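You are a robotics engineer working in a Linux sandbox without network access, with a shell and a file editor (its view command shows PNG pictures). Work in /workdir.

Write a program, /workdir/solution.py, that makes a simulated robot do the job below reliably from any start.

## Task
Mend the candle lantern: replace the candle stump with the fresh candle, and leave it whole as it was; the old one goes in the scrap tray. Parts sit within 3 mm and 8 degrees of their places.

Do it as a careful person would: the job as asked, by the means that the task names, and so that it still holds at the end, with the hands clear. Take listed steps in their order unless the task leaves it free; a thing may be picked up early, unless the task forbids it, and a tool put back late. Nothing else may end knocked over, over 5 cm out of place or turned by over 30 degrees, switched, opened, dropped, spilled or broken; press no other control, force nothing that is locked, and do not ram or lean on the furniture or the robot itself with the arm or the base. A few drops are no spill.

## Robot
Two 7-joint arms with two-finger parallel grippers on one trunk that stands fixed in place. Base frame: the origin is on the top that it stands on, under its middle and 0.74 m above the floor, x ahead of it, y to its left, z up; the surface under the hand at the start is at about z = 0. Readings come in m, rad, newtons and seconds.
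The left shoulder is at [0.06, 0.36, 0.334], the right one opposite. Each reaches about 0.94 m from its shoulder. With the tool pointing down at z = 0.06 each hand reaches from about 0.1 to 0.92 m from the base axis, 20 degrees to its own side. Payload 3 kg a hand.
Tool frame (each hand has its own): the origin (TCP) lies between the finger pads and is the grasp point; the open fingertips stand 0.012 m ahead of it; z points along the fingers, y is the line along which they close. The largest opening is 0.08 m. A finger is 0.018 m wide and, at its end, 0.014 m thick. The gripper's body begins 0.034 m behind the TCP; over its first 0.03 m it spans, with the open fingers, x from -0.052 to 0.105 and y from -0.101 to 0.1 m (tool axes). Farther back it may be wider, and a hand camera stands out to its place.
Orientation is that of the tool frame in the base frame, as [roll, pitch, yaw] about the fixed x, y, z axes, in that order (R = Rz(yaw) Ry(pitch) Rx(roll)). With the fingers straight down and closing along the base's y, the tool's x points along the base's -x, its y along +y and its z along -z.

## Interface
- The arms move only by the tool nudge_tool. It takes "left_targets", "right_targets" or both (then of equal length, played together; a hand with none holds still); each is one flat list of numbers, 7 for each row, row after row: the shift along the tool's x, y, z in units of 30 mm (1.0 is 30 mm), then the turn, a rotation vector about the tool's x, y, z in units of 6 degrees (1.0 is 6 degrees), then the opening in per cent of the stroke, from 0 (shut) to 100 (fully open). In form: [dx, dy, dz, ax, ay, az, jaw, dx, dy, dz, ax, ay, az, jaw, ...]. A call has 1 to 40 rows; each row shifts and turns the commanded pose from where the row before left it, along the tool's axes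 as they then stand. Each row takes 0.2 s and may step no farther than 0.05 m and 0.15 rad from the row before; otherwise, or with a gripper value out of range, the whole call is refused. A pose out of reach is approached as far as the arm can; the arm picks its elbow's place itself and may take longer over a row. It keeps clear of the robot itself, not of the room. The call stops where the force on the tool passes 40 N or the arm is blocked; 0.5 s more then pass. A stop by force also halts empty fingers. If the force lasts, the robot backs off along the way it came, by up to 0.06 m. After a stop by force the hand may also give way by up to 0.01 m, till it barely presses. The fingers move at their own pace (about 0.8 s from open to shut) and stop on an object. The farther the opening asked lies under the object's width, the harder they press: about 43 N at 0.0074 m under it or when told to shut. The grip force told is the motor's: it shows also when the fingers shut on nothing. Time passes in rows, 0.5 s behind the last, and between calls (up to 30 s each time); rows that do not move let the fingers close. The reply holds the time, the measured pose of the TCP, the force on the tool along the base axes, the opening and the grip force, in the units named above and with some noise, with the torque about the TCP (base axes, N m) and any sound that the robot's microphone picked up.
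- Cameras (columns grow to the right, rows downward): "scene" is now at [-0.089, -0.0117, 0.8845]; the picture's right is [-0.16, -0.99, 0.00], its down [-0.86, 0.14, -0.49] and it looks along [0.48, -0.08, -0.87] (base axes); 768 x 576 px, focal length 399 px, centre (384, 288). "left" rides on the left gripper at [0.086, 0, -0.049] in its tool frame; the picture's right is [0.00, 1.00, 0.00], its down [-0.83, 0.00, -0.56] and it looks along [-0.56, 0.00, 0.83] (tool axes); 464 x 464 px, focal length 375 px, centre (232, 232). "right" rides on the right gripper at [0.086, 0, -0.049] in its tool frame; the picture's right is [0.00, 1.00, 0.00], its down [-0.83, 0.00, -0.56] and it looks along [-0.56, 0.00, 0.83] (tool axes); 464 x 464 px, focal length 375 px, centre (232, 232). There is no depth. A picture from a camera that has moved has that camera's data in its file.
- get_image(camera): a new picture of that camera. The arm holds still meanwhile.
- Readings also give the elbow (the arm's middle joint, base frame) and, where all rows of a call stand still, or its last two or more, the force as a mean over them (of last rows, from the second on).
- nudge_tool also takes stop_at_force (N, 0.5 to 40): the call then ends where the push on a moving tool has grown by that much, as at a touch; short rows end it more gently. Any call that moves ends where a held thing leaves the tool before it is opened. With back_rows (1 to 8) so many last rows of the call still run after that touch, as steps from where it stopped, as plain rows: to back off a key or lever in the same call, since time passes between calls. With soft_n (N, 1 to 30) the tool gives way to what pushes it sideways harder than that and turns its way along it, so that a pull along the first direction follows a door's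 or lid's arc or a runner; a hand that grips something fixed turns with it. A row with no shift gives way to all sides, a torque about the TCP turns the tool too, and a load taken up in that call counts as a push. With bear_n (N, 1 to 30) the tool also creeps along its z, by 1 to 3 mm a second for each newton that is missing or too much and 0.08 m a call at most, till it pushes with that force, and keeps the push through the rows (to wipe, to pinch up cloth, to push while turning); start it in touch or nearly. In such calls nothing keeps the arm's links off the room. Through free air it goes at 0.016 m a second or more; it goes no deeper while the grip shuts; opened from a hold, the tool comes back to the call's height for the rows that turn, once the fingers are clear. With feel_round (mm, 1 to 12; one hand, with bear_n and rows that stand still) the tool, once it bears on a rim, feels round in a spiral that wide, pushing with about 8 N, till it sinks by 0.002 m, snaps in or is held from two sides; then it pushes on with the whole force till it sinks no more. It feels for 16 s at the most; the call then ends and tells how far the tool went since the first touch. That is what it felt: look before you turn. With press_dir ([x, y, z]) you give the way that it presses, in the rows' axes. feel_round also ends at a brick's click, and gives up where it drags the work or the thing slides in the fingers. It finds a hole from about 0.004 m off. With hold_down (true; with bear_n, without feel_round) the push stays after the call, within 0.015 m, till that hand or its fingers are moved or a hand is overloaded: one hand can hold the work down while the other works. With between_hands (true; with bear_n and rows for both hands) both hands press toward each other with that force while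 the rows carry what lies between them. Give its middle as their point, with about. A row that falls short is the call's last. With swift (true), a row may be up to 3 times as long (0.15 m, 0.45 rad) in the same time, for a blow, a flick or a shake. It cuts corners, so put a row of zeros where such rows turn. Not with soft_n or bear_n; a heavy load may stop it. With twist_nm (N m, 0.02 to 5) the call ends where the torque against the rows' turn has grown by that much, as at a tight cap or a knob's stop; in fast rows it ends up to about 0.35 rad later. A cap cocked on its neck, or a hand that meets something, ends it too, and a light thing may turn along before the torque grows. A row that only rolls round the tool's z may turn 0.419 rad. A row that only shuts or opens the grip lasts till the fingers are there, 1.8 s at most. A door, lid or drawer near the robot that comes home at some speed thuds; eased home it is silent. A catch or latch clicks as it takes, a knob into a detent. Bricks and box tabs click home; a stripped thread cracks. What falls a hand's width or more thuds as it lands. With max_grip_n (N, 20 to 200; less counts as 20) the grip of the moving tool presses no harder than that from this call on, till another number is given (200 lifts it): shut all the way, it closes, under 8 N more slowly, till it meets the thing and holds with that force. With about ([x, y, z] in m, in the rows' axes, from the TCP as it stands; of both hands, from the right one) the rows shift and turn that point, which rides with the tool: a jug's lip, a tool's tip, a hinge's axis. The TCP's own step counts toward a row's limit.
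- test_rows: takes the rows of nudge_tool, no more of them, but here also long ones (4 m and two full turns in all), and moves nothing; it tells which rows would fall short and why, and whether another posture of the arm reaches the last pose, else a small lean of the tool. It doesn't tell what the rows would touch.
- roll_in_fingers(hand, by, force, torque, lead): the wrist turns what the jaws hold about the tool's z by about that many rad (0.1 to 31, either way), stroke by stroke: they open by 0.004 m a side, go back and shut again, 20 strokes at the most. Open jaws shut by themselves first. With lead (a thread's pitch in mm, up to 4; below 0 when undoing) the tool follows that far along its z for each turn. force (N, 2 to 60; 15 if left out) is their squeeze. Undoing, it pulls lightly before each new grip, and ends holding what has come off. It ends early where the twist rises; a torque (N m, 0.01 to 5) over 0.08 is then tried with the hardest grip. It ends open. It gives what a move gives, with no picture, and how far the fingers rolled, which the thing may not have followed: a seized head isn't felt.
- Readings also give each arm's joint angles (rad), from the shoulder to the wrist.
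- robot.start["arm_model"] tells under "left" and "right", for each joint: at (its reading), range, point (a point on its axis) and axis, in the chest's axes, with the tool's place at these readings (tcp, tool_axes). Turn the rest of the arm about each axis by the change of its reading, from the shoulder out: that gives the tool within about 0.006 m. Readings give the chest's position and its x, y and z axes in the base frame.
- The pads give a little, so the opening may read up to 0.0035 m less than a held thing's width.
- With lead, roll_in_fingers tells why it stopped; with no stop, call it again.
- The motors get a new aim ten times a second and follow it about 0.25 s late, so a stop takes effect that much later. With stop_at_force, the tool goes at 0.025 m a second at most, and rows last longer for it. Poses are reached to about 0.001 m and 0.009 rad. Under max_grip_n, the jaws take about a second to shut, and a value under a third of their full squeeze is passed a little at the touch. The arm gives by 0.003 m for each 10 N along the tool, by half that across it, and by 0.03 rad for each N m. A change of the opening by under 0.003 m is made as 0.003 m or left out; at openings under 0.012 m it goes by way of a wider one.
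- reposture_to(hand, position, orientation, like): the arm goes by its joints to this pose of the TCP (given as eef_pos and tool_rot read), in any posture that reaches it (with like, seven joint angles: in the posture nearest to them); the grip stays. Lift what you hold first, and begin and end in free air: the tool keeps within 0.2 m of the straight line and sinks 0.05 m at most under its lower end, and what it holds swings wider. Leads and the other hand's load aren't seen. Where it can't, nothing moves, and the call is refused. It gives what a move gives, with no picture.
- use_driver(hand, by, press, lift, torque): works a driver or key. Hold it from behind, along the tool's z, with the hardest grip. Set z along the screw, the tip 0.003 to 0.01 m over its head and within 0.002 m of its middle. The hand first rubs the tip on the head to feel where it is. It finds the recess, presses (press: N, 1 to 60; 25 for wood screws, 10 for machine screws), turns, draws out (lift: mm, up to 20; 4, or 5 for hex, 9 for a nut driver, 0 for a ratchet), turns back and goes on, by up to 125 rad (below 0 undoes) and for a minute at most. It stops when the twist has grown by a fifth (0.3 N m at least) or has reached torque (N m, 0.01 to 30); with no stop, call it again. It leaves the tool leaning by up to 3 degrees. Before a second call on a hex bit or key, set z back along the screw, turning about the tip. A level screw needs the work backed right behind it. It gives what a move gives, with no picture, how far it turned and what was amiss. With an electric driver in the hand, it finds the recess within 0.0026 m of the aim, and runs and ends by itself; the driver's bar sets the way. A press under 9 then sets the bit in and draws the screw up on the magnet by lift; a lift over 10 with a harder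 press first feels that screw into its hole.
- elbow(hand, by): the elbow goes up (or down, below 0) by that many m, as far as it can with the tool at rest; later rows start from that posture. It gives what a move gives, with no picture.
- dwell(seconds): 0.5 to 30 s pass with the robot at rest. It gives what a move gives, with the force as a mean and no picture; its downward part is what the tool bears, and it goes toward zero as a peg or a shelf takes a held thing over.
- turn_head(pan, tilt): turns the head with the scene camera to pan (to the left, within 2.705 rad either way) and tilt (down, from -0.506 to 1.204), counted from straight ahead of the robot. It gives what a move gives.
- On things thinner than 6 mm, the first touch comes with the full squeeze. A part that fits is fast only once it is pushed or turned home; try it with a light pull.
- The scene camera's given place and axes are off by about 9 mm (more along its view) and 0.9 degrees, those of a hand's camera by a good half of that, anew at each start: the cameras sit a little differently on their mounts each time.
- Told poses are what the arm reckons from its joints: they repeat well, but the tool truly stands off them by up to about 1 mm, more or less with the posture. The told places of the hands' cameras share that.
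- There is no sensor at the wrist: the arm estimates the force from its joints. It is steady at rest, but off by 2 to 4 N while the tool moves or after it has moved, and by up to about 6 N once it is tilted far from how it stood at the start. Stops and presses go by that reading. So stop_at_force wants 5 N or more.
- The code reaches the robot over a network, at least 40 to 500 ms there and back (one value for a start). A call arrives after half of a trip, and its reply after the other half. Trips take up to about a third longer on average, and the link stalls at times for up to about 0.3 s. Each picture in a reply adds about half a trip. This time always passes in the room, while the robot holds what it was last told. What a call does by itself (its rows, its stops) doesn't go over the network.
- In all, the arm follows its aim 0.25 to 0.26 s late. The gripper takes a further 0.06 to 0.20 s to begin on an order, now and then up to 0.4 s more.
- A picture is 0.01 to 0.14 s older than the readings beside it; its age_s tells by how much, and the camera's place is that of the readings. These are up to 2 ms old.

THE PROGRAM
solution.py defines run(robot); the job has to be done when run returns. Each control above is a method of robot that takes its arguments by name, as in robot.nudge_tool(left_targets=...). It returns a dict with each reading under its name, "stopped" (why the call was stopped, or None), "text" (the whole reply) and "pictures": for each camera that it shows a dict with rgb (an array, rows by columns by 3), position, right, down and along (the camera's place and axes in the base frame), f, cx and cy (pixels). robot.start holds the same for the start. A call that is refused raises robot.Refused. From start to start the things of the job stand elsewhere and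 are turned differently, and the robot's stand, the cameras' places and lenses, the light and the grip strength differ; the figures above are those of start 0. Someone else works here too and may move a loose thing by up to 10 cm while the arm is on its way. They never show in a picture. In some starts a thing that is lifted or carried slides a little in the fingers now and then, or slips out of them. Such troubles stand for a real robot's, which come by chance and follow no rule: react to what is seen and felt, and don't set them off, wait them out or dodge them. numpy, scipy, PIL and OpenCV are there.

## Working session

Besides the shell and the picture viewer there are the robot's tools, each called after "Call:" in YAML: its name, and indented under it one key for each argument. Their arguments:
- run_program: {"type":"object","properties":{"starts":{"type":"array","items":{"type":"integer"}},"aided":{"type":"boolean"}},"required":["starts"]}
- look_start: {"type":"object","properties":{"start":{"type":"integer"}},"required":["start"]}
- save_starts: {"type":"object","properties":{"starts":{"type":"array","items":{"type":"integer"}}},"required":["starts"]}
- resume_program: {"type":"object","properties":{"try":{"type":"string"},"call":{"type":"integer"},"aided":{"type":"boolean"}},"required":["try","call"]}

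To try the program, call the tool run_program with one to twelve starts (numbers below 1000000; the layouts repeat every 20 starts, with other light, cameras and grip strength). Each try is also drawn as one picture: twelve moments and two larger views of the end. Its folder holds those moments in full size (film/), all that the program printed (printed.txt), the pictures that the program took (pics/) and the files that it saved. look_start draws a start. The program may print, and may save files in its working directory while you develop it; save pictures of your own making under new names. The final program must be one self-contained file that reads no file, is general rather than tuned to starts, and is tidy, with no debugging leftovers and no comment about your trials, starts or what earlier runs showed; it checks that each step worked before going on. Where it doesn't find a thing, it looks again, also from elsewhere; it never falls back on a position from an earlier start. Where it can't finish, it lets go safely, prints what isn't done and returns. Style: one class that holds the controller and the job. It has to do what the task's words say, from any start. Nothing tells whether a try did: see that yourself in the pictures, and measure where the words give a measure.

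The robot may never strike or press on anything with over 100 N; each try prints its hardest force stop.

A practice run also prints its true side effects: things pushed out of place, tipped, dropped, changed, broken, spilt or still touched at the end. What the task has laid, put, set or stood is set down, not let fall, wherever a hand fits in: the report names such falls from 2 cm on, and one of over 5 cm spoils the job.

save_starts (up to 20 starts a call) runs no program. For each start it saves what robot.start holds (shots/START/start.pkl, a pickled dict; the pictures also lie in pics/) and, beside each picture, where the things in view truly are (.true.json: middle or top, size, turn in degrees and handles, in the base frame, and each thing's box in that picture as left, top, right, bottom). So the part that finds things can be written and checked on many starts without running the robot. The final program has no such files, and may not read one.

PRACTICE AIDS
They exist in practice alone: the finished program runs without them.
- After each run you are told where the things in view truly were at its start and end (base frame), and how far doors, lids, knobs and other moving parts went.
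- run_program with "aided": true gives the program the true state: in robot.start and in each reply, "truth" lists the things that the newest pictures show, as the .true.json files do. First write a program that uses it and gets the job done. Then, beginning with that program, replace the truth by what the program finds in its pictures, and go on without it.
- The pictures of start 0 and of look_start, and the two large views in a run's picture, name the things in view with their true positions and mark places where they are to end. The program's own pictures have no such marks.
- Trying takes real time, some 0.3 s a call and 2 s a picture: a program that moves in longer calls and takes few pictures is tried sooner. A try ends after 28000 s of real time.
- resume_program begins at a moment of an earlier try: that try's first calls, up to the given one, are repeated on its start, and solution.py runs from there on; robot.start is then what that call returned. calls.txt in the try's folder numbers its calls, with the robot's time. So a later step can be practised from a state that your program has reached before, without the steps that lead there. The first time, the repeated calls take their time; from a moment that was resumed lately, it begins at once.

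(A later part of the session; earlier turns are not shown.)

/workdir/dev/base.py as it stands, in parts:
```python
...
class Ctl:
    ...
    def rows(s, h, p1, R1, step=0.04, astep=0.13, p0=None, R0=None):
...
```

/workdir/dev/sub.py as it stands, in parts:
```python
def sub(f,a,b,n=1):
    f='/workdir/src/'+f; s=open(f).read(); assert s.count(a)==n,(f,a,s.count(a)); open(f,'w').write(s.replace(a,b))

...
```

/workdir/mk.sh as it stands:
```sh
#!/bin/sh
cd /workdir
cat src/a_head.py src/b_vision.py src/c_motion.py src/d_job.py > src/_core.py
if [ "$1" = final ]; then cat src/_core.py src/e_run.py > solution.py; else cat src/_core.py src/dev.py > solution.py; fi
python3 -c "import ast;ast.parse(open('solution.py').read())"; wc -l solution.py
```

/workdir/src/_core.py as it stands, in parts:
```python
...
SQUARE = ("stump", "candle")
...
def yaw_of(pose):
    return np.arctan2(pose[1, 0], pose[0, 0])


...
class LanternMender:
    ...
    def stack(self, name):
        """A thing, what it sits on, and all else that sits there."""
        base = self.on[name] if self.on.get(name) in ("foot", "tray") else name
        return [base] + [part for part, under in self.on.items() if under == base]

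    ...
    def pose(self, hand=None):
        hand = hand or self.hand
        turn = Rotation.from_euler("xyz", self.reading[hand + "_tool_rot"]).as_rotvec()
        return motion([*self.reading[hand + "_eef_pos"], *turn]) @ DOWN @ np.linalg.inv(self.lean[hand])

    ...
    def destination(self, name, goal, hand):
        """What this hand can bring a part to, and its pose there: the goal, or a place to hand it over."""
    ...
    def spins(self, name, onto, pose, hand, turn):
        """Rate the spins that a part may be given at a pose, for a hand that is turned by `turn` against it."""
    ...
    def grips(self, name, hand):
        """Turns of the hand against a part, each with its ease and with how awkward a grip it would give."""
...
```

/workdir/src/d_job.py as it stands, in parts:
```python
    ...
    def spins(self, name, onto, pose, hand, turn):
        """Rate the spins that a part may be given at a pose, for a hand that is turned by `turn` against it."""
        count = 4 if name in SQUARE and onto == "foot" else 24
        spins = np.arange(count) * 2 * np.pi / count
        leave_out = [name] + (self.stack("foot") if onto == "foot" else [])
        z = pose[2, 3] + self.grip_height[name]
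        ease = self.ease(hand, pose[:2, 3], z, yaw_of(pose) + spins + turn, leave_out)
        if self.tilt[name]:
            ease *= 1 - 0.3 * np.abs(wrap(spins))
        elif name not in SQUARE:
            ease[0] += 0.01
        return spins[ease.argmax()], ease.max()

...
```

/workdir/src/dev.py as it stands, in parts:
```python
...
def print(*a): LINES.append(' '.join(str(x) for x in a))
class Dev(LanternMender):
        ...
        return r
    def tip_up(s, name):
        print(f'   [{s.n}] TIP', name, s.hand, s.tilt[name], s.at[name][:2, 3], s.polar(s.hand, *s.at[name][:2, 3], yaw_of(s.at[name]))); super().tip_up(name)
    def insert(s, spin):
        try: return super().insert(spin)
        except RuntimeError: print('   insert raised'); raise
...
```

```bash
cd /workdir && cat > solution.py <<'E'
def run(robot):
    print({k: v for k, v in robot.start.items() if k.startswith("left") or k in ("stopped",)})
    r = robot.dwell(seconds=0.5)
    print(r["left_eef_pos"], r["left_tool_rot"], r["left_finger_gap"])
    r = robot.get_image(camera="left")
    for t in r.get("truth") or []:
        if "chimney" in t["name"]: print(t)
E
cat runs/040_start5009/pics/*left.json | head -c 600; ls runs/040_start5009/pics | sed -n 60,100p
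```

```text
{"position": [0.407, 0.2196, 0.4669], "right": [-0.0005, 1.0, 0.0003], "down": [0.8273, 0.0002, 0.5619], "along": [0.5619, 0.0005, -0.8273], "f": 375.4, "cx": 232.0, "cy": 232.0, "age_s": 0.042}{"position": [0.3184, 0.1671, 0.4084], "right": [0.9666, 0.2564, -0.0005], "down": [0.2124, -0.7998, 0.5614], "along": [0.1436, -0.5427, -0.8275], "f": 375.4, "cx": 232.0, "cy": 232.0, "age_s": 0.038}{"position": [0.3586, 0.1667, 0.3484], "right": [0.9986, -0.0513, -0.0061], "down": [-0.039, -0.8267, 0.5613], "along": [-0.0339, -0.5603, -0.8277], "f": 375.4, "cx": 232.0, "cy": 232.0, "age_s": 0.033}{"po123_left.png
126_left.json
126_left.png
129_left.json
129_left.png
133_left.json
133_left.png
135_left.json
135_left.png
137_left.json
137_left.png
142_left.json
142_left.png
145_left.json
145_left.png
152_left.json
152_left.png
155_left.json
155_left.png
158_left.json
158_left.png
188_left.json
188_left.png
191_left.json
191_left.png
195_left.json
195_left.png
199_left.json
199_left.png
204_left.json
204_left.png
211_left.json
211_left.png
213_left.json
213_left.png
215_left.json
215_left.png
218_left.json
218_left.png
222_left.json
222_left.png
```

Call:
resume_program:
  try: "040_start5009"
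  call: 176
  aided: true

```text
start 5009: the program ran to its end; ended at 295 s after 2 calls; force stops 0; side effects: none; picture: runs/044_start5009/film.png
truly, at the start (base frame, m): lantern foot middle [0.355, 0.017, 0.013], turned -13.0 degrees; fresh candle middle [0.367, 0.185, 0.032], turned 137.0 degrees; glass chimney middle [0.355, 0.017, 0.104], turned -13.0 degrees; smoke cap middle [0.355, 0.017, 0.209], turned -13.0 degrees; candle stump middle [0.355, 0.017, 0.045], turned -13.0 degrees; scrap tray top [0.31, -0.31, 0.004], turned -90.0 degrees; leaflet middle [0.579, -0.059, 0.133], turned -81.0 degrees
truly, at the end (base frame, m): lantern foot middle [0.355, 0.017, 0.013], turned -13.0 degrees; fresh candle middle [0.354, 0.017, 0.048], turned 167.0 degrees; glass chimney middle [0.417, 0.402, 0.088], turned -35.0 degrees; smoke cap middle [0.195, -0.082, 0.026], turned -13.0 degrees; candle stump middle [0.311, -0.31, 0.033], turned -76.0 degrees; scrap tray top [0.31, -0.31, 0.004], turned -90.0 degrees; leaflet middle [0.579, -0.059, 0.133], turned -81.0 degrees
{'stopped': None, 'left_eef_pos': [0.4292, 0.3401, 0.1908], 'left_tool_rot': [3.141, -0.004, 2.62], 'left_ft_force': [-1.3, 1.6, 0.0], 'left_mean force': [-1.28, 1.62, -0.04], 'left_ft_torque': [-0.31, 0.08, -0.11], 'left_finger_gap': 0.0, 'left_grip_force': 31.6, 'left_joint angles': [-0.117, -0.29, 0.187, 2.798, 0.086, 0.634, -0.529], 'left_elbow': [0.0492, 0.3431, 0.6599]}
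[0.4292, 0.3401, 0.1908] [3.141, -0.005, 2.62] 0.0
{'name': 'glass chimney', 'centre': [0.417, 0.402, 0.088], 'size': [0.104, 0.104, 0.175], 'yaw': -35.0, 'tilt': 0, 'foot_top_z': [0.0, 0.175]}
```

Call:
resume_program:
  try: "040_start5009"
  call: 174
  aided: true

```text
start 5009: the program ran to its end; ended at 292 s after 2 calls; force stops 0; side effects: lantern glass is still touched; picture: runs/045_start5009/film.png
truly, at the start (base frame, m): lantern foot middle [0.355, 0.017, 0.013], turned -13.0 degrees; fresh candle middle [0.367, 0.185, 0.032], turned 137.0 degrees; glass chimney middle [0.355, 0.017, 0.104], turned -13.0 degrees; smoke cap middle [0.355, 0.017, 0.209], turned -13.0 degrees; candle stump middle [0.355, 0.017, 0.045], turned -13.0 degrees; scrap tray top [0.31, -0.31, 0.004], turned -90.0 degrees; leaflet middle [0.579, -0.059, 0.133], turned -81.0 degrees
truly, at the end (base frame, m): lantern foot middle [0.355, 0.017, 0.013], turned -13.0 degrees; fresh candle middle [0.354, 0.017, 0.048], turned 167.0 degrees; glass chimney middle [0.393, 0.437, 0.121], turned -13.0 degrees; smoke cap middle [0.195, -0.082, 0.026], turned -13.0 degrees; candle stump middle [0.311, -0.31, 0.033], turned -76.0 degrees; scrap tray top [0.31, -0.31, 0.004], turned -90.0 degrees
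{'stopped': None, 'left_eef_pos': [0.3924, 0.4378, 0.1906], 'left_tool_rot': [3.138, 0.0, 2.62], 'left_ft_force': [-0.9, 0.4, -6.0], 'left_ft_torque': [-0.05, 0.03, -0.21], 'left_finger_gap': 0.0536, 'left_grip_force': 44.7, 'left_joint angles': [-0.255, -0.382, 0.028, 2.89, 0.014, 0.63, -0.761], 'left_elbow': [0.0209, 0.3471, 0.658]}
[0.3924, 0.4378, 0.1905] [3.138, 0.0, 2.62] 0.0536
{'name': 'glass chimney', 'centre': [0.393, 0.438, 0.121], 'size': [0.104, 0.104, 0.175], 'yaw': -13.0, 'tilt': 0, 'foot_top_z': [0.033, 0.209]}
```

```bash
cd /workdir && ./mk.sh final && cmp solution.py final_v4.py && echo same && grep -nE "open\(|pickle|truth|import " solution.py
```

```text
1166 solution.py
same
7:import cv2
8:import numpy as np
9:from scipy.ndimage import maximum_filter1d, uniform_filter1d
10:from scipy.optimize import least_squares, linprog
11:from scipy.spatial import KDTree
12:from scipy.spatial.transform import Rotation
```

Call:
run_program:
  starts: [5012,5013,5014,5015,5016,5017,5018,5019,5020,5021,5022,5023]

```text
start 5012: the program ran to its end; ended at 375 s after 221 calls; force stops 0; side effects: none; picture: runs/046_start5012/film.png
truly, at the start (base frame, m): lantern foot middle [0.353, -0.066, 0.013], turned -98.0 degrees; fresh candle middle [0.38, 0.349, 0.032], turned 177.0 degrees; glass chimney middle [0.353, -0.066, 0.104], turned -98.0 degrees; smoke cap middle [0.353, -0.066, 0.209], turned -98.0 degrees; candle stump middle [0.353, -0.066, 0.045], turned -98.0 degrees; scrap tray top [0.31, -0.31, 0.004], turned -90.0 degrees; leaflet middle [0.643, -0.021, 0.133], turned -95.0 degrees
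truly, at the end (base frame, m): lantern foot middle [0.353, -0.066, 0.013], turned -98.0 degrees; fresh candle middle [0.352, -0.066, 0.048], turned 82.0 degrees; glass chimney middle [0.352, -0.067, 0.104], turned -98.0 degrees; smoke cap middle [0.352, -0.067, 0.209], turned -98.0 degrees; candle stump middle [0.31, -0.31, 0.033], turned -165.0 degrees; scrap tray top [0.31, -0.31, 0.004], turned -90.0 degrees; leaflet middle [0.643, -0.021, 0.133], turned -95.0 degrees
Bringing the candle to the foot: the candle has moved by 0.071 m.
The lantern is whole again with the fresh candle; the stump is in the scrap tray.

start 5013: the program ran to its end; ended at 481 s after 226 calls; force stops 0; side effects: none; picture: runs/046_start5013/film.png
truly, at the start (base frame, m): lantern foot middle [0.308, -0.04, 0.013], turned -93.0 degrees; fresh candle middle [0.186, 0.185, 0.032], turned -143.0 degrees; glass chimney middle [0.308, -0.04, 0.104], turned -93.0 degrees; smoke cap middle [0.308, -0.04, 0.209], turned -93.0 degrees; candle stump middle [0.308, -0.04, 0.045], turned -93.0 degrees; scrap tray top [0.31, -0.36, 0.004], turned -90.0 degrees; leaflet middle [0.525, 0.082, 0.133], turned -92.0 degrees
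truly, at the end (base frame, m): lantern foot middle [0.308, -0.04, 0.013], turned -93.0 degrees; fresh candle middle [0.309, -0.04, 0.048], turned 87.0 degrees; glass chimney middle [0.308, -0.04, 0.104], turned -92.0 degrees; smoke cap middle [0.309, -0.041, 0.209], turned -93.0 degrees; candle stump middle [0.312, -0.335, 0.033], turned 120.0 degrees; scrap tray top [0.31, -0.36, 0.004], turned -90.0 degrees; leaflet middle [0.525, 0.082, 0.133], turned -92.0 degrees
The lantern is whole again with the fresh candle; the stump is in the scrap tray.

start 5014: the program ran to its end; ended at 415 s after 266 calls; force stops 0; side effects: none; picture: runs/046_start5014/film.png
truly, at the start (base frame, m): lantern foot middle [0.164, -0.001, 0.013], turned -84.0 degrees; fresh candle middle [0.364, 0.265, 0.032], turned -97.0 degrees; glass chimney middle [0.164, -0.001, 0.104], turned -84.0 degrees; smoke cap middle [0.164, -0.001, 0.209], turned -84.0 degrees; candle stump middle [0.164, -0.001, 0.045], turned -84.0 degrees; scrap tray top [0.31, -0.31, 0.004], turned -90.0 degrees; leaflet middle [0.572, 0.017, 0.133], turned -108.0 degrees
truly, at the end (base frame, m): lantern foot middle [0.164, -0.001, 0.013], turned -84.0 degrees; fresh candle middle [0.164, -0.001, 0.048], turned -173.0 degrees; glass chimney middle [0.164, -0.002, 0.104], turned -83.0 degrees; smoke cap middle [0.163, -0.001, 0.209], turned -84.0 degrees; candle stump middle [0.311, -0.309, 0.033], turned -76.0 degrees; scrap tray top [0.31, -0.31, 0.004], turned -90.0 degrees
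The lantern is whole again with the fresh candle; the stump is in the scrap tray.

start 5015: the program ran to its end; ended at 495 s after 240 calls; force stops 0; side effects: none; picture: runs/046_start5015/film.png
truly, at the start (base frame, m): lantern foot middle [0.31, -0.167, 0.013], turned -25.0 degrees; fresh candle middle [0.109, 0.17, 0.032], turned 75.0 degrees; glass chimney middle [0.31, -0.167, 0.104], turned -25.0 degrees; smoke cap middle [0.31, -0.167, 0.209], turned -25.0 degrees; candle stump middle [0.31, -0.167, 0.045], turned -25.0 degrees; scrap tray top [0.26, -0.41, 0.004], turned -90.0 degrees; leaflet middle [0.565, -0.234, 0.133], turned -83.0 degrees; scrap tray middle [0.26, -0.41, 0.013], turned -90.0 degrees
truly, at the end (base frame, m): lantern foot middle [0.309, -0.167, 0.013], turned -25.0 degrees; fresh candle middle [0.309, -0.167, 0.048], turned 65.0 degrees; glass chimney middle [0.309, -0.168, 0.104], turned -25.0 degrees; smoke cap middle [0.309, -0.167, 0.209], turned -25.0 degrees; candle stump middle [0.262, -0.374, 0.033], turned -45.0 degrees; scrap tray top [0.26, -0.41, 0.004], turned -90.0 degrees; leaflet middle [0.565, -0.234, 0.133], turned -83.0 degrees
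The lantern is whole again with the fresh candle; the stump is in the scrap tray.

start 5016: the program ran to its end; ended at 514 s after 252 calls; force stops 0; side effects: none; picture: runs/046_start5016/film.png
truly, at the start (base frame, m): lantern foot middle [0.253, 0.132, 0.013], turned -114.0 degrees; fresh candle middle [0.332, 0.28, 0.032], turned 78.0 degrees; glass chimney middle [0.253, 0.132, 0.104], turned -114.0 degrees; smoke cap middle [0.253, 0.132, 0.209], turned -114.0 degrees; candle stump middle [0.253, 0.132, 0.045], turned -114.0 degrees; scrap tray top [0.31, -0.26, 0.004], turned -90.0 degrees; leaflet middle [0.613, 0.162, 0.133], turned -81.0 degrees
truly, at the end (base frame, m): lantern foot middle [0.253, 0.132, 0.013], turned -114.0 degrees; fresh candle middle [0.254, 0.132, 0.048], turned 156.0 degrees; glass chimney middle [0.253, 0.133, 0.104], turned -113.0 degrees; smoke cap middle [0.253, 0.133, 0.209], turned -113.0 degrees; candle stump middle [0.309, -0.26, 0.033], turned -165.0 degrees; scrap tray top [0.31, -0.26, 0.004], turned -90.0 degrees
The lantern is whole again with the fresh candle; the stump is in the scrap tray.

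start 5017: the program ran to its end; ended at 384 s after 219 calls; force stops 0; side effects: none; picture: runs/046_start5017/film.png
truly, at the start (base frame, m): lantern foot middle [0.326, 0.063, 0.013], turned -32.0 degrees; fresh candle middle [0.45, 0.389, 0.032], turned -110.0 degrees; glass chimney middle [0.326, 0.063, 0.104], turned -32.0 degrees; smoke cap middle [0.326, 0.063, 0.209], turned -32.0 degrees; candle stump middle [0.326, 0.063, 0.045], turned -32.0 degrees; scrap tray top [0.31, -0.26, 0.004], turned -90.0 degrees; leaflet middle [0.575, -0.07, 0.133], turned -103.0 degrees
truly, at the end (base frame, m): lantern foot middle [0.326, 0.063, 0.013], turned -32.0 degrees; fresh candle middle [0.326, 0.064, 0.048], turned 148.0 degrees; glass chimney middle [0.327, 0.064, 0.104], turned -32.0 degrees; smoke cap middle [0.326, 0.064, 0.209], turned -32.0 degrees; candle stump middle [0.309, -0.259, 0.033], turned -75.0 degrees; scrap tray top [0.31, -0.26, 0.004], turned -90.0 degrees; leaflet middle [0.575, -0.07, 0.133], turned -103.0 degrees
The lantern is whole again with the fresh candle; the stump is in the scrap tray.

start 5018: the program ran to its end; ended at 405 s after 193 calls; force stops 0; side effects: none; picture: runs/046_start5018/film.png
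truly, at the start (base frame, m): lantern foot middle [0.223, 0.27, 0.013], turned -109.0 degrees; fresh candle middle [0.273, 0.013, 0.032], turned 144.0 degrees; glass chimney middle [0.223, 0.27, 0.104], turned -109.0 degrees; smoke cap middle [0.223, 0.27, 0.209], turned -109.0 degrees; candle stump middle [0.223, 0.27, 0.045], turned -109.0 degrees; scrap tray top [0.31, -0.21, 0.004], turned -90.0 degrees; leaflet middle [0.602, 0.075, 0.133], turned -71.0 degrees
truly, at the end (base frame, m): lantern foot middle [0.223, 0.27, 0.013], turned -109.0 degrees; fresh candle middle [0.223, 0.27, 0.048], turned 160.0 degrees; glass chimney middle [0.223, 0.27, 0.104], turned -109.0 degrees; smoke cap middle [0.224, 0.27, 0.209], turned -64.0 degrees; candle stump middle [0.312, -0.174, 0.033], turned 135.0 degrees; scrap tray top [0.31, -0.21, 0.004], turned -90.0 degrees
The lantern is whole again with the fresh candle; the stump is in the scrap tray.

start 5019: the program ran to its end; ended at 484 s after 220 calls; force stops 0; side effects: none; picture: runs/046_start5019/film.png
truly, at the start (base frame, m): lantern foot middle [0.309, 0.109, 0.013], turned -42.0 degrees; fresh candle middle [0.336, 0.259, 0.032], turned -58.0 degrees; glass chimney middle [0.309, 0.109, 0.104], turned -42.0 degrees; smoke cap middle [0.309, 0.109, 0.209], turned -42.0 degrees; candle stump middle [0.309, 0.109, 0.045], turned -42.0 degrees; scrap tray top [0.26, -0.26, 0.004], turned -90.0 degrees; leaflet middle [0.58, 0.061, 0.133], turned -95.0 degrees
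truly, at the end (base frame, m): lantern foot middle [0.309, 0.109, 0.013], turned -42.0 degrees; fresh candle middle [0.31, 0.109, 0.048], turned -42.0 degrees; glass chimney middle [0.309, 0.108, 0.104], turned -43.0 degrees; smoke cap middle [0.309, 0.108, 0.209], turned -42.0 degrees; candle stump middle [0.262, -0.26, 0.033], turned 179.0 degrees; scrap tray top [0.26, -0.26, 0.004], turned -90.0 degrees; leaflet middle [0.58, 0.061, 0.133], turned -95.0 degrees
The lantern is whole again with the fresh candle; the stump is in the scrap tray.

start 5020: the program ran to its end; ended at 373 s after 201 calls; force stops 0; side effects: none; picture: runs/046_start5020/film.png
truly, at the start (base frame, m): lantern foot middle [0.251, 0.001, 0.013], turned -43.0 degrees; fresh candle middle [0.362, 0.239, 0.032], turned 156.0 degrees; glass chimney middle [0.251, 0.001, 0.104], turned -43.0 degrees; smoke cap middle [0.251, 0.001, 0.209], turned -43.0 degrees; candle stump middle [0.251, 0.001, 0.045], turned -43.0 degrees; scrap tray top [0.31, -0.36, 0.004], turned -90.0 degrees; leaflet middle [0.604, 0.012, 0.133], turned -72.0 degrees
truly, at the end (base frame, m): lantern foot middle [0.251, 0.001, 0.013], turned -43.0 degrees; fresh candle middle [0.251, 0.001, 0.048], turned 48.0 degrees; glass chimney middle [0.25, 0.0, 0.104], turned -44.0 degrees; smoke cap middle [0.251, 0.001, 0.209], turned -45.0 degrees; candle stump middle [0.31, -0.335, 0.033], turned -61.0 degrees; scrap tray top [0.31, -0.36, 0.004], turned -90.0 degrees
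The lantern is whole again with the fresh candle; the stump is in the scrap tray.

start 5021: the program ran to its end; ended at 538 s after 257 calls; force stops 0; side effects: none; picture: runs/046_start5021/film.png
truly, at the start (base frame, m): lantern foot middle [0.349, -0.02, 0.013], turned -151.0 degrees; fresh candle middle [0.194, 0.221, 0.032], turned -85.0 degrees; glass chimney middle [0.349, -0.02, 0.104], turned -151.0 degrees; smoke cap middle [0.349, -0.02, 0.209], turned -151.0 degrees; candle stump middle [0.349, -0.02, 0.045], turned -151.0 degrees; scrap tray top [0.26, -0.31, 0.004], turned -90.0 degrees; leaflet middle [0.583, -0.129, 0.133], turned -84.0 degrees
truly, at the end (base frame, m): lantern foot middle [0.349, -0.02, 0.013], turned -151.0 degrees; fresh candle middle [0.349, -0.02, 0.048], turned -151.0 degrees; glass chimney middle [0.35, -0.021, 0.104], turned -152.0 degrees; smoke cap middle [0.35, -0.02, 0.209], turned -151.0 degrees; candle stump middle [0.261, -0.273, 0.033], turned 134.0 degrees; scrap tray top [0.26, -0.31, 0.004], turned -90.0 degrees; leaflet middle [0.583, -0.129, 0.133], turned -84.0 degrees
The lantern is whole again with the fresh candle; the stump is in the scrap tray.

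start 5022: the program ran to its end; ended at 445 s after 229 calls; force stops 0; side effects: none; picture: runs/046_start5022/film.png
truly, at the start (base frame, m): lantern foot middle [0.394, 0.107, 0.013], turned -97.0 degrees; fresh candle middle [0.22, 0.229, 0.032], turned 24.0 degrees; glass chimney middle [0.394, 0.107, 0.104], turned -97.0 degrees; smoke cap middle [0.394, 0.107, 0.209], turned -97.0 degrees; candle stump middle [0.394, 0.107, 0.045], turned -97.0 degrees; scrap tray top [0.31, -0.21, 0.004], turned -90.0 degrees; leaflet middle [0.615, 0.141, 0.133], turned -89.0 degrees
truly, at the end (base frame, m): lantern foot middle [0.394, 0.107, 0.013], turned -97.0 degrees; fresh candle middle [0.394, 0.108, 0.048], turned -97.0 degrees; glass chimney middle [0.394, 0.108, 0.104], turned -98.0 degrees; smoke cap middle [0.394, 0.107, 0.209], turned -97.0 degrees; candle stump middle [0.31, -0.21, 0.033], turned 104.0 degrees; scrap tray top [0.31, -0.21, 0.004], turned -90.0 degrees; leaflet middle [0.615, 0.141, 0.133], turned -89.0 degrees
The lantern is whole again with the fresh candle; the stump is in the scrap tray.

start 5023: the program ran to its end; ended at 589 s after 294 calls; force stops 0; side effects: none; picture: runs/046_start5023/film.png
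truly, at the start (base frame, m): lantern foot middle [0.211, 0.102, 0.013], turned -108.0 degrees; fresh candle middle [0.34, 0.306, 0.032], turned -11.0 degrees; glass chimney middle [0.211, 0.102, 0.104], turned -108.0 degrees; smoke cap middle [0.211, 0.102, 0.209], turned -108.0 degrees; candle stump middle [0.211, 0.102, 0.045], turned -108.0 degrees; scrap tray top [0.26, -0.26, 0.004], turned -90.0 degrees; leaflet middle [0.57, 0.098, 0.133], turned -93.0 degrees
truly, at the end (base frame, m): lantern foot middle [0.211, 0.103, 0.013], turned -109.0 degrees; fresh candle middle [0.211, 0.103, 0.048], turned 71.0 degrees; glass chimney middle [0.211, 0.103, 0.104], turned -108.0 degrees; smoke cap middle [0.211, 0.103, 0.209], turned -108.0 degrees; candle stump middle [0.261, -0.259, 0.033], turned 105.0 degrees; scrap tray top [0.26, -0.26, 0.004], turned -90.0 degrees
The lantern is whole again with the fresh candle; the stump is in the scrap tray.
```

View /workdir/runs/046_start5018/film.png

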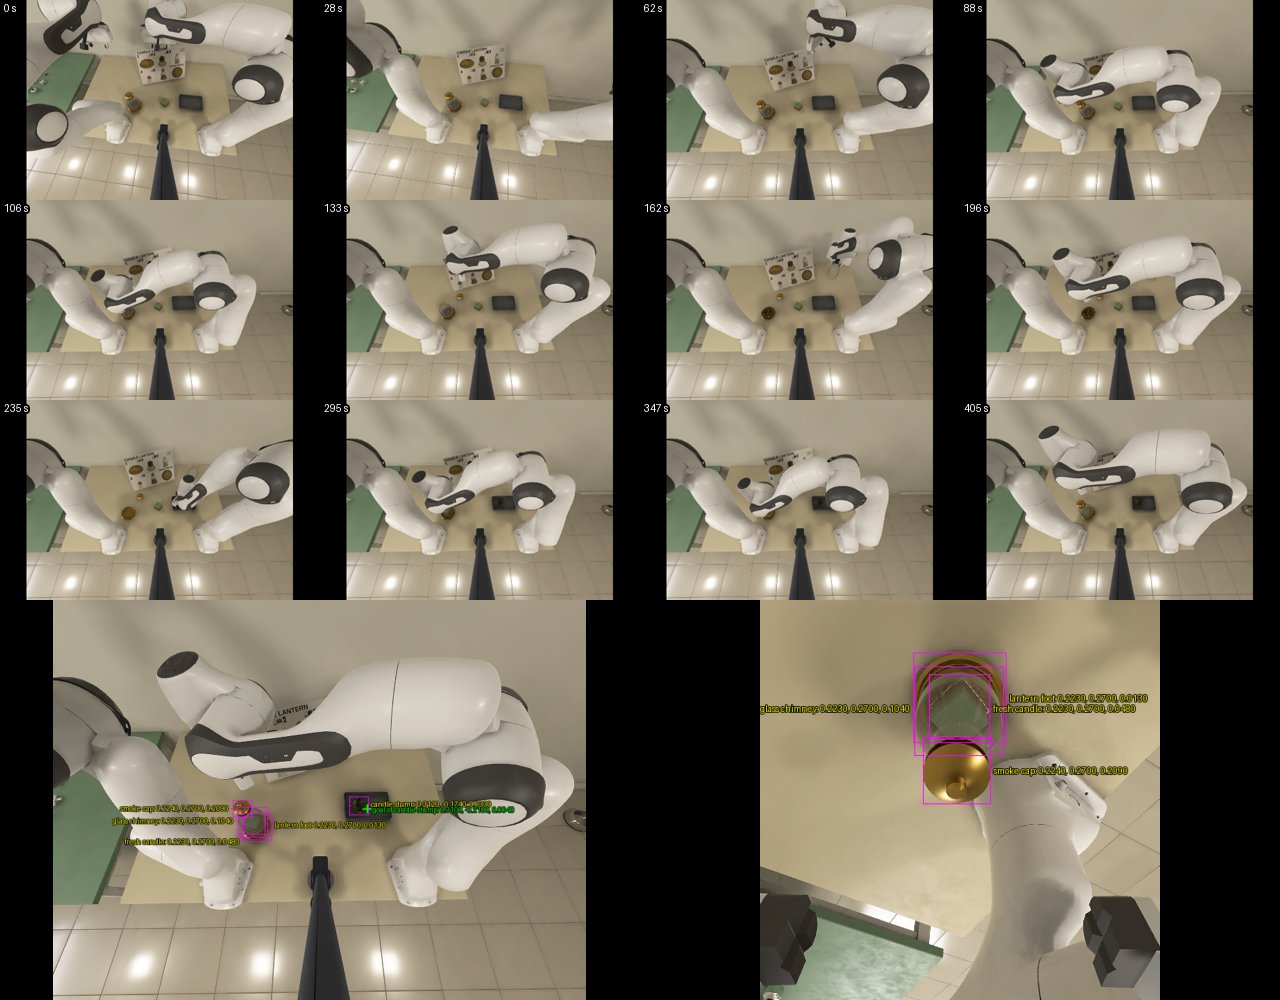

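```bash
cd /workdir && cat dev/sub.py; ls dev; for d in runs/046_*; do echo $d $(grep -c dwell $d/calls.txt); done
```

```text
def sub(f,a,b,n=1):
    f='/workdir/src/'+f; s=open(f).read(); assert s.count(a)==n,(f,a,s.count(a)); open(f,'w').write(s.replace(a,b))

def between(f,a,b,new):
    f='/workdir/src/'+f; s=open(f).read(); i=s.index(a); j=s.index(b,i) if b else len(s); open(f,'w').write(s[:i]+new+s[j:])
ba.py
base.py
cal.py
cal0.npy
ch.py
chain.py
ds.py
e1.py
e2.py
e3.py
ev.sh
evc.sh
evn.sh
fall.py
fall2.py
fall3.py
falls.pkl
first.py
foot.py
geo.py
held.py
hough.py
ins.py
kin.py
lg.py
lie.py
lie2.py
mnt.py
mont.py
mounts.pkl
mounts_new.pkl
mounts_truth.pkl
ov.py
park.py
plan.py
plt.py
prof.py
prof2.py
pv.py
refind.py
refind_show.py
refit.py
rel.py
rival.py
room.py
route.py
rp.py
seatchk.py
seq.py
shape.py
sl.py
stg.py
stump.py
sub.py
surv.py
worst.py
yaw.py
runs/046_start5012 6
runs/046_start5013 7
runs/046_start5014 9
runs/046_start5015 6
runs/046_start5016 8
runs/046_start5017 6
runs/046_start5018 6
runs/046_start5019 6
runs/046_start5020 7
runs/046_start5021 6
runs/046_start5022 6
runs/046_start5023 15
```

```bash
cd /workdir && cp -r src src_bak7 && python3 - <<'E'
import sys; sys.path.insert(0,'dev')
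from sub import sub
sub('dev.py', "    def tip_up(s, name):", '''    def spins(s, name, onto, pose, hand, turn):
        r = super().spins(name, onto, pose, hand, turn)
        if name not in SQUARE and (s.held or onto == 'foot'):
            e = s.ease(hand, pose[:2, 3], pose[2, 3] + s.grip_height[name], yaw_of(pose) + np.arange(24) * np.pi / 12 + turn, [name] + (s.stack('foot') if onto == 'foot' else []))
            if s.held: print(f'   [{s.n}] SPIN', name, onto, round(np.degrees(r[0])), 'turn', round(np.degrees(turn)), 'keep', round(e[0], 3), 'best', round(e.max(), 3))
        return r
    def plan(s, name, goal, hands):
        r = super().plan(name, goal, hands)
        if name not in SQUARE and goal == 'foot':
            hand = r[1]; onto, pose = s.destination(name, goal, hand); rows = []
            for turn, ease, awk in s.grips(name, hand):
                e = s.ease(hand, pose[:2, 3], pose[2, 3] + s.grip_height[name], np.array([yaw_of(pose) + turn]), [name] + s.stack('foot'))
                rows.append((round(np.degrees(turn)), round(1000 * ease), round(1000 * e[0])))
            print(f'   [{s.n}] PLAN', name, onto, round(np.degrees(r[2])), [r for r in rows if r[1] > -1 or r[2] > -1])
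        return r
    def tip_up(s, name):''')
E
./mk.sh
```

```text
1264 solution.py
```

Call:
run_program:
  starts: [5018]
  aided: true

```text
start 5018: the program ran to its end; ended at 510 s after 251 calls; force stops 0; side effects: none; picture: runs/047_start5018/film.png
truly, at the start (base frame, m): lantern foot middle [0.223, 0.27, 0.013], turned -109.0 degrees; fresh candle middle [0.273, 0.013, 0.032], turned 144.0 degrees; glass chimney middle [0.223, 0.27, 0.104], turned -109.0 degrees; smoke cap middle [0.223, 0.27, 0.209], turned -109.0 degrees; candle stump middle [0.223, 0.27, 0.045], turned -109.0 degrees; scrap tray top [0.31, -0.21, 0.004], turned -90.0 degrees; leaflet middle [0.602, 0.075, 0.133], turned -71.0 degrees
truly, at the end (base frame, m): lantern foot middle [0.223, 0.27, 0.013], turned -109.0 degrees; fresh candle middle [0.223, 0.27, 0.048], turned 160.0 degrees; glass chimney middle [0.223, 0.271, 0.104], turned -109.0 degrees; smoke cap middle [0.224, 0.27, 0.209], turned -3.0 degrees; candle stump middle [0.309, -0.173, 0.033], turned 135.0 degrees; scrap tray top [0.31, -0.21, 0.004], turned -90.0 degrees
```

```bash
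cd /workdir && grep -E "TRUE|Bringing|==|picked|SPIN|PLAN|END|regrip|new grip" runs/047_start5018/dev.txt | cut -c1-420
```

```text
== cap -> table call 9 t=32.5 real 18
   [39] picked SLID cap right gap 0.0151 [ -0.3   0.  -54.2] q [ 1.1  0.4  0.2  1.7 -0.1  1.  -1.2]
   [39] SPIN cap table 0 turn 150 keep 0.03 best 0.036
   [40] !!! TRUE SLIDE cap [ -1.4   0.1 -28.3] -> [ -1.    0.3 -32.3] yaw 0 tilt 0 0 hand [378.4 161.7  78.3] gap 0.0148
== chimney -> table call 48 t=129.1 real 50
   [61] picked  chimney right gap 0.053 [   0.4    0.  -157. ] q [ 1.1  0.4  0.2  1.7 -0.1  1.  -1.2]
   [61] SPIN chimney table 0 turn 150 keep 0.042 best 0.046
== stump -> tray call 70 t=173.2 real 69
   [88] picked  stump right gap 0.0481 [  0.4  -1.7 -32. ] q [ 1.1  0.6  0.2  1.8 -0.2  0.7 -1.4]
== candle -> foot call 98 t=239.7 real 94
   [113] picked  candle right gap 0.0499 [  0.2  -0.8 -37.8] q [ 1.3  0.2 -0.2  2.6  0.2  0.3 -1.6]
== chimney -> foot call 131 t=291.4 real 120
   [134] PLAN chimney foot 120 [(0, 45, -1000), (15, 45, 1), (30, 46, 0), (45, 46, -3), (60, 45, 2), (75, 45, -2), (90, 44, 1), (105, 44, 14), (120, 43, 36), (135, 43, 39), (150, 42, 40), (165, -1000, 38), (180, -1000, 35), (195, -1000, 17), (210, -1000, 0), (300, 43, -1000), (315, 43, -1000), (330, 44, -1000), (345, 44, -1000)]
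   [145] picked  chimney right gap 0.0538 [   0.1    0.  -157.4] q [ 0.1  0.3 -0.2  2.1  0.1  0.8 -2.2]
   [145] SPIN chimney foot 0 turn 120 keep 0.037 best 0.04
== cap -> foot call 162 t=356.8 real 147
   [164] PLAN cap foot 15 [(0, 27, -1000), (15, 36, 0), (30, 30, 1), (45, 36, -3), (60, 36, 2), (75, 30, -2), (90, 28, 0), (105, 33, 13), (120, 30, 35), (135, 27, 38), (150, 29, 39), (165, 21, 38), (180, 19, 35), (195, 26, 16), (210, 21, 0)]
   [175] picked  cap right gap 0.0153 [  0.    0.  -48.2] q [ 1.   0.6  0.   2.  -0.   0.6  0.8]
   [175] SPIN cap foot 135 turn 15 keep -0.001 best 0.039
   [180] !!! TRUE SLIDE cap [  0.3   0.4 -22.4] -> [  0.4   0.1 -27.2] yaw 0 tilt 0 0 hand [222.5 270.9 249.2] gap 0.0151
The cap doesn't sink into its seat; taking a new grip.
   [212] SPIN cap table 0 turn 15 keep 0.038 best 0.041
   [213] !!! TRUE SLIDE cap [  0.4   0.4 -27.3] -> [  0.5   0.9 -32.9] yaw 0 tilt 0 1 hand [198.6  61.7  71.9] gap 0.0148
   [221] PLAN cap foot 45 [(0, 37, -1000), (15, 38, 0), (30, 40, 1), (45, 40, -3), (60, 38, 2), (75, 38, -2), (90, 37, 1), (105, -1000, 14), (120, -1000, 36), (135, -1000, 39), (150, -1000, 40), (165, -1000, 38), (180, -1000, 35), (195, -1000, 17), (210, -1000, 1), (240, 34, -1000), (255, 35, -1000), (270, 31, -1000), (285, 36, -1000), (300, 39, -1000), (315, 37, -1000), (330, 38, -1000), (345, 39, -1000)]
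   [232] picked  cap right gap 0.0151 [ -0.1   0.  -48.6] q [ 0.8  0.3  0.4  2.6 -0.3  0.3 -1.7]
   [232] SPIN cap foot 105 turn 45 keep -0.003 best 0.04
END calls 251 pics 55 t 509.8 real 219
```

```bash
cd /workdir && python3 - <<'E'
import sys; sys.path.insert(0,'dev')
from sub import sub
sub('d_job.py', """        elif name not in SQUARE:
            ease[0] += 0.01
""", """        elif name not in SQUARE:  # a round part keeps its spin unless the hand would be cramped
            ease[1:] *= 0.4 if onto == "foot" else 0.75
""")
E
./mk.sh final && diff solution.py final_v4.py; cp solution.py final_v5.py
```

```text
1166 solution.py
900,901c900,901
<         elif name not in SQUARE:  # a round part keeps its spin unless the hand would be cramped
<             ease[1:] *= 0.4 if onto == "foot" else 0.75
---
>         elif name not in SQUARE:
>             ease[0] += 0.01
```

Call:
run_program:
  starts: [6018,6019,6000,6001,6002,6003,6004,6005,6006,6007]

```text
start 6018: the program ran to its end; ended at 350 s after 201 calls; force stops 0; side effects: none; picture: runs/048_start6018/film.png
truly, at the start (base frame, m): lantern foot middle [0.223, 0.27, 0.013], turned -109.0 degrees; fresh candle middle [0.273, 0.013, 0.032], turned 144.0 degrees; glass chimney middle [0.223, 0.27, 0.104], turned -109.0 degrees; smoke cap middle [0.223, 0.27, 0.209], turned -109.0 degrees; candle stump middle [0.223, 0.27, 0.045], turned -109.0 degrees; scrap tray top [0.31, -0.21, 0.004], turned -90.0 degrees; leaflet middle [0.602, 0.075, 0.133], turned -71.0 degrees
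truly, at the end (base frame, m): lantern foot middle [0.223, 0.27, 0.013], turned -109.0 degrees; fresh candle middle [0.223, 0.269, 0.048], turned 160.0 degrees; glass chimney middle [0.223, 0.27, 0.104], turned -109.0 degrees; smoke cap middle [0.223, 0.271, 0.209], turned -111.0 degrees; candle stump middle [0.31, -0.175, 0.033], turned 135.0 degrees; scrap tray top [0.31, -0.21, 0.004], turned -90.0 degrees
The lantern is whole again with the fresh candle; the stump is in the scrap tray.

start 6019: the program ran to its end; ended at 665 s after 431 calls; force stops 0; side effects: none; picture: runs/048_start6019/film.png
truly, at the start (base frame, m): lantern foot middle [0.309, 0.109, 0.013], turned -42.0 degrees; fresh candle middle [0.336, 0.259, 0.032], turned -58.0 degrees; glass chimney middle [0.309, 0.109, 0.104], turned -42.0 degrees; smoke cap middle [0.309, 0.109, 0.209], turned -42.0 degrees; candle stump middle [0.309, 0.109, 0.045], turned -42.0 degrees; scrap tray top [0.26, -0.26, 0.004], turned -90.0 degrees; leaflet middle [0.58, 0.061, 0.133], turned -95.0 degrees
truly, at the end (base frame, m): lantern foot middle [0.309, 0.109, 0.013], turned -42.0 degrees; fresh candle middle [0.309, 0.109, 0.048], turned -42.0 degrees; glass chimney middle [0.308, 0.108, 0.104], turned -42.0 degrees; smoke cap middle [0.309, 0.109, 0.209], turned -45.0 degrees; candle stump middle [0.26, -0.26, 0.033], turned -180.0 degrees; scrap tray top [0.26, -0.26, 0.004], turned -90.0 degrees; leaflet middle [0.58, 0.061, 0.133], turned -95.0 degrees
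Bringing the stump to the tray: the stump slipped out of the fingers.
The candle doesn't sink into its seat; taking a new grip.
The lantern is whole again with the fresh candle; the stump is in the scrap tray.

start 6000: the program ran to its end; ended at 343 s after 193 calls; force stops 0; side effects: none; picture: runs/048_start6000/film.png
truly, at the start (base frame, m): lantern foot middle [0.251, 0.001, 0.013], turned -43.0 degrees; fresh candle middle [0.362, 0.24, 0.032], turned 156.0 degrees; glass chimney middle [0.251, 0.001, 0.104], turned -43.0 degrees; smoke cap middle [0.251, 0.001, 0.209], turned -43.0 degrees; candle stump middle [0.251, 0.001, 0.045], turned -43.0 degrees; scrap tray top [0.31, -0.36, 0.004], turned -90.0 degrees; leaflet middle [0.604, 0.012, 0.133], turned -72.0 degrees
truly, at the end (base frame, m): lantern foot middle [0.251, 0.001, 0.013], turned -43.0 degrees; fresh candle middle [0.25, 0.001, 0.048], turned 48.0 degrees; glass chimney middle [0.251, -0.001, 0.104], turned -42.0 degrees; smoke cap middle [0.251, -0.001, 0.209], turned -43.0 degrees; candle stump middle [0.311, -0.334, 0.033], turned -60.0 degrees; scrap tray top [0.31, -0.36, 0.004], turned -90.0 degrees
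The lantern is whole again with the fresh candle; the stump is in the scrap tray.

start 6001: the program ran to its end; ended at 450 s after 243 calls; force stops 0; side effects: none; picture: runs/048_start6001/film.png
truly, at the start (base frame, m): lantern foot middle [0.349, -0.02, 0.013], turned -151.0 degrees; fresh candle middle [0.194, 0.221, 0.032], turned -85.0 degrees; glass chimney middle [0.349, -0.02, 0.104], turned -151.0 degrees; smoke cap middle [0.349, -0.02, 0.209], turned -151.0 degrees; candle stump middle [0.349, -0.02, 0.045], turned -151.0 degrees; scrap tray top [0.26, -0.31, 0.004], turned -90.0 degrees; leaflet middle [0.583, -0.129, 0.133], turned -84.0 degrees
truly, at the end (base frame, m): lantern foot middle [0.349, -0.02, 0.013], turned -151.0 degrees; fresh candle middle [0.349, -0.021, 0.048], turned -62.0 degrees; glass chimney middle [0.351, -0.02, 0.104], turned -153.0 degrees; smoke cap middle [0.351, -0.021, 0.209], turned -151.0 degrees; candle stump middle [0.262, -0.275, 0.033], turned 134.0 degrees; scrap tray top [0.26, -0.31, 0.004], turned -90.0 degrees; leaflet middle [0.583, -0.129, 0.133], turned -84.0 degrees
Bringing the candle to the foot: the candle has moved by 0.099 m.
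Bringing the chimney to the foot: the chimney slipped out of the fingers.
The lantern is whole again with the fresh candle; the stump is in the scrap tray.

start 6002: the program ran to its end; ended at 376 s after 233 calls; force stops 0; side effects: none; picture: runs/048_start6002/film.png
truly, at the start (base frame, m): lantern foot middle [0.394, 0.107, 0.013], turned -97.0 degrees; fresh candle middle [0.22, 0.229, 0.032], turned 24.0 degrees; glass chimney middle [0.394, 0.107, 0.104], turned -97.0 degrees; smoke cap middle [0.394, 0.107, 0.209], turned -97.0 degrees; candle stump middle [0.394, 0.107, 0.045], turned -97.0 degrees; scrap tray top [0.31, -0.21, 0.004], turned -90.0 degrees; leaflet middle [0.615, 0.141, 0.133], turned -89.0 degrees
truly, at the end (base frame, m): lantern foot middle [0.394, 0.107, 0.013], turned -97.0 degrees; fresh candle middle [0.394, 0.107, 0.048], turned -97.0 degrees; glass chimney middle [0.393, 0.107, 0.104], turned -95.0 degrees; smoke cap middle [0.394, 0.107, 0.209], turned -96.0 degrees; candle stump middle [0.316, -0.17, 0.033], turned -135.0 degrees; scrap tray top [0.31, -0.21, 0.004], turned -90.0 degrees; leaflet middle [0.615, 0.141, 0.133], turned -89.0 degrees
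Bringing the stump to the tray: the stump slipped out of the fingers.
The lantern is whole again with the fresh candle; the stump is in the scrap tray.

start 6003: the program ran to its end; ended at 617 s after 290 calls; force stops 0; side effects: none; picture: runs/048_start6003/film.png
truly, at the start (base frame, m): lantern foot middle [0.211, 0.102, 0.013], turned -108.0 degrees; fresh candle middle [0.34, 0.306, 0.032], turned -11.0 degrees; glass chimney middle [0.211, 0.102, 0.104], turned -108.0 degrees; smoke cap middle [0.211, 0.102, 0.209], turned -108.0 degrees; candle stump middle [0.211, 0.102, 0.045], turned -108.0 degrees; scrap tray top [0.26, -0.26, 0.004], turned -90.0 degrees; leaflet middle [0.57, 0.099, 0.133], turned -93.0 degrees
truly, at the end (base frame, m): lantern foot middle [0.211, 0.102, 0.013], turned -108.0 degrees; fresh candle middle [0.21, 0.103, 0.048], turned -19.0 degrees; glass chimney middle [0.211, 0.103, 0.104], turned -108.0 degrees; smoke cap middle [0.21, 0.104, 0.209], turned -107.0 degrees; candle stump middle [0.262, -0.259, 0.033], turned -164.0 degrees; scrap tray top [0.26, -0.26, 0.004], turned -90.0 degrees
Bringing the candle to the foot: the candle has moved by 0.089 m.
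The lantern is whole again with the fresh candle; the stump is in the scrap tray.

start 6004: the program ran to its end; ended at 336 s after 197 calls; force stops 0; side effects: none; picture: runs/048_start6004/film.png
truly, at the start (base frame, m): lantern foot middle [0.37, -0.111, 0.013], turned -42.0 degrees; fresh candle middle [0.337, 0.09, 0.032], turned 134.0 degrees; glass chimney middle [0.37, -0.111, 0.104], turned -42.0 degrees; smoke cap middle [0.37, -0.111, 0.209], turned -42.0 degrees; candle stump middle [0.37, -0.111, 0.045], turned -42.0 degrees; scrap tray top [0.31, -0.41, 0.004], turned -90.0 degrees; leaflet middle [0.617, 0.0, 0.133], turned -100.0 degrees; scrap tray middle [0.31, -0.41, 0.013], turned -90.0 degrees
truly, at the end (base frame, m): lantern foot middle [0.371, -0.111, 0.013], turned -42.0 degrees; fresh candle middle [0.37, -0.11, 0.048], turned -131.0 degrees; glass chimney middle [0.371, -0.111, 0.104], turned -41.0 degrees; smoke cap middle [0.371, -0.11, 0.209], turned -44.0 degrees; candle stump middle [0.311, -0.372, 0.033], turned -135.0 degrees; scrap tray top [0.31, -0.41, 0.004], turned -90.0 degrees; leaflet middle [0.617, 0.0, 0.133], turned -100.0 degrees
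The lantern is whole again with the fresh candle; the stump is in the scrap tray.

start 6005: the program ran to its end; ended at 448 s after 217 calls; force stops 0; side effects: none; picture: runs/048_start6005/film.png
truly, at the start (base frame, m): lantern foot middle [0.288, 0.037, 0.013], turned -98.0 degrees; fresh candle middle [0.268, 0.263, 0.032], turned -138.0 degrees; glass chimney middle [0.288, 0.037, 0.104], turned -98.0 degrees; smoke cap middle [0.288, 0.037, 0.209], turned -98.0 degrees; candle stump middle [0.288, 0.037, 0.045], turned -98.0 degrees; scrap tray top [0.26, -0.26, 0.004], turned -90.0 degrees; leaflet middle [0.575, -0.046, 0.133], turned -93.0 degrees
truly, at the end (base frame, m): lantern foot middle [0.288, 0.037, 0.013], turned -98.0 degrees; fresh candle middle [0.288, 0.036, 0.048], turned 172.0 degrees; glass chimney middle [0.289, 0.037, 0.104], turned -98.0 degrees; smoke cap middle [0.289, 0.037, 0.209], turned -100.0 degrees; candle stump middle [0.262, -0.261, 0.033], turned -166.0 degrees; scrap tray top [0.26, -0.26, 0.004], turned -90.0 degrees; leaflet middle [0.575, -0.046, 0.133], turned -93.0 degrees
The lantern is whole again with the fresh candle; the stump is in the scrap tray.

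start 6006: the program ran to its end; ended at 414 s after 220 calls; force stops 0; side effects: none; picture: runs/048_start6006/film.png
truly, at the start (base frame, m): lantern foot middle [0.277, 0.003, 0.013], turned -50.0 degrees; fresh candle middle [0.253, 0.222, 0.032], turned 171.0 degrees; glass chimney middle [0.277, 0.003, 0.104], turned -50.0 degrees; smoke cap middle [0.277, 0.003, 0.209], turned -50.0 degrees; candle stump middle [0.277, 0.003, 0.045], turned -50.0 degrees; scrap tray top [0.26, -0.26, 0.004], turned -90.0 degrees; leaflet middle [0.544, 0.077, 0.133], turned -100.0 degrees
truly, at the end (base frame, m): lantern foot middle [0.277, 0.003, 0.013], turned -50.0 degrees; fresh candle middle [0.278, 0.003, 0.048], turned 40.0 degrees; glass chimney middle [0.277, 0.004, 0.104], turned -50.0 degrees; smoke cap middle [0.277, 0.003, 0.209], turned -50.0 degrees; candle stump middle [0.26, -0.259, 0.033], turned -166.0 degrees; scrap tray top [0.26, -0.26, 0.004], turned -90.0 degrees; leaflet middle [0.544, 0.077, 0.133], turned -100.0 degrees
The lantern is whole again with the fresh candle; the stump is in the scrap tray.

start 6007: the program ran to its end; ended at 355 s after 217 calls; force stops 0; side effects: none; picture: runs/048_start6007/film.png
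truly, at the start (base frame, m): lantern foot middle [0.322, -0.012, 0.013], turned -102.0 degrees; fresh candle middle [0.345, 0.255, 0.032], turned -117.0 degrees; glass chimney middle [0.322, -0.012, 0.104], turned -102.0 degrees; smoke cap middle [0.322, -0.012, 0.209], turned -102.0 degrees; candle stump middle [0.322, -0.012, 0.045], turned -102.0 degrees; scrap tray top [0.31, -0.31, 0.004], turned -90.0 degrees; leaflet middle [0.564, 0.026, 0.133], turned -89.0 degrees
truly, at the end (base frame, m): lantern foot middle [0.322, -0.012, 0.013], turned -102.0 degrees; fresh candle middle [0.323, -0.012, 0.048], turned 168.0 degrees; glass chimney middle [0.323, -0.011, 0.104], turned -102.0 degrees; smoke cap middle [0.323, -0.012, 0.209], turned -105.0 degrees; candle stump middle [0.336, -0.257, 0.042], turned -153.0 degrees; scrap tray top [0.311, -0.309, 0.004], turned -90.0 degrees; leaflet middle [0.564, 0.026, 0.133], turned -89.0 degrees
Bringing the stump to the tray: the stump slipped out of the fingers.
Bringing the stump to the tray: the stump slipped out of the fingers.
The lantern is whole again with the fresh candle; the stump is in the scrap tray.
```

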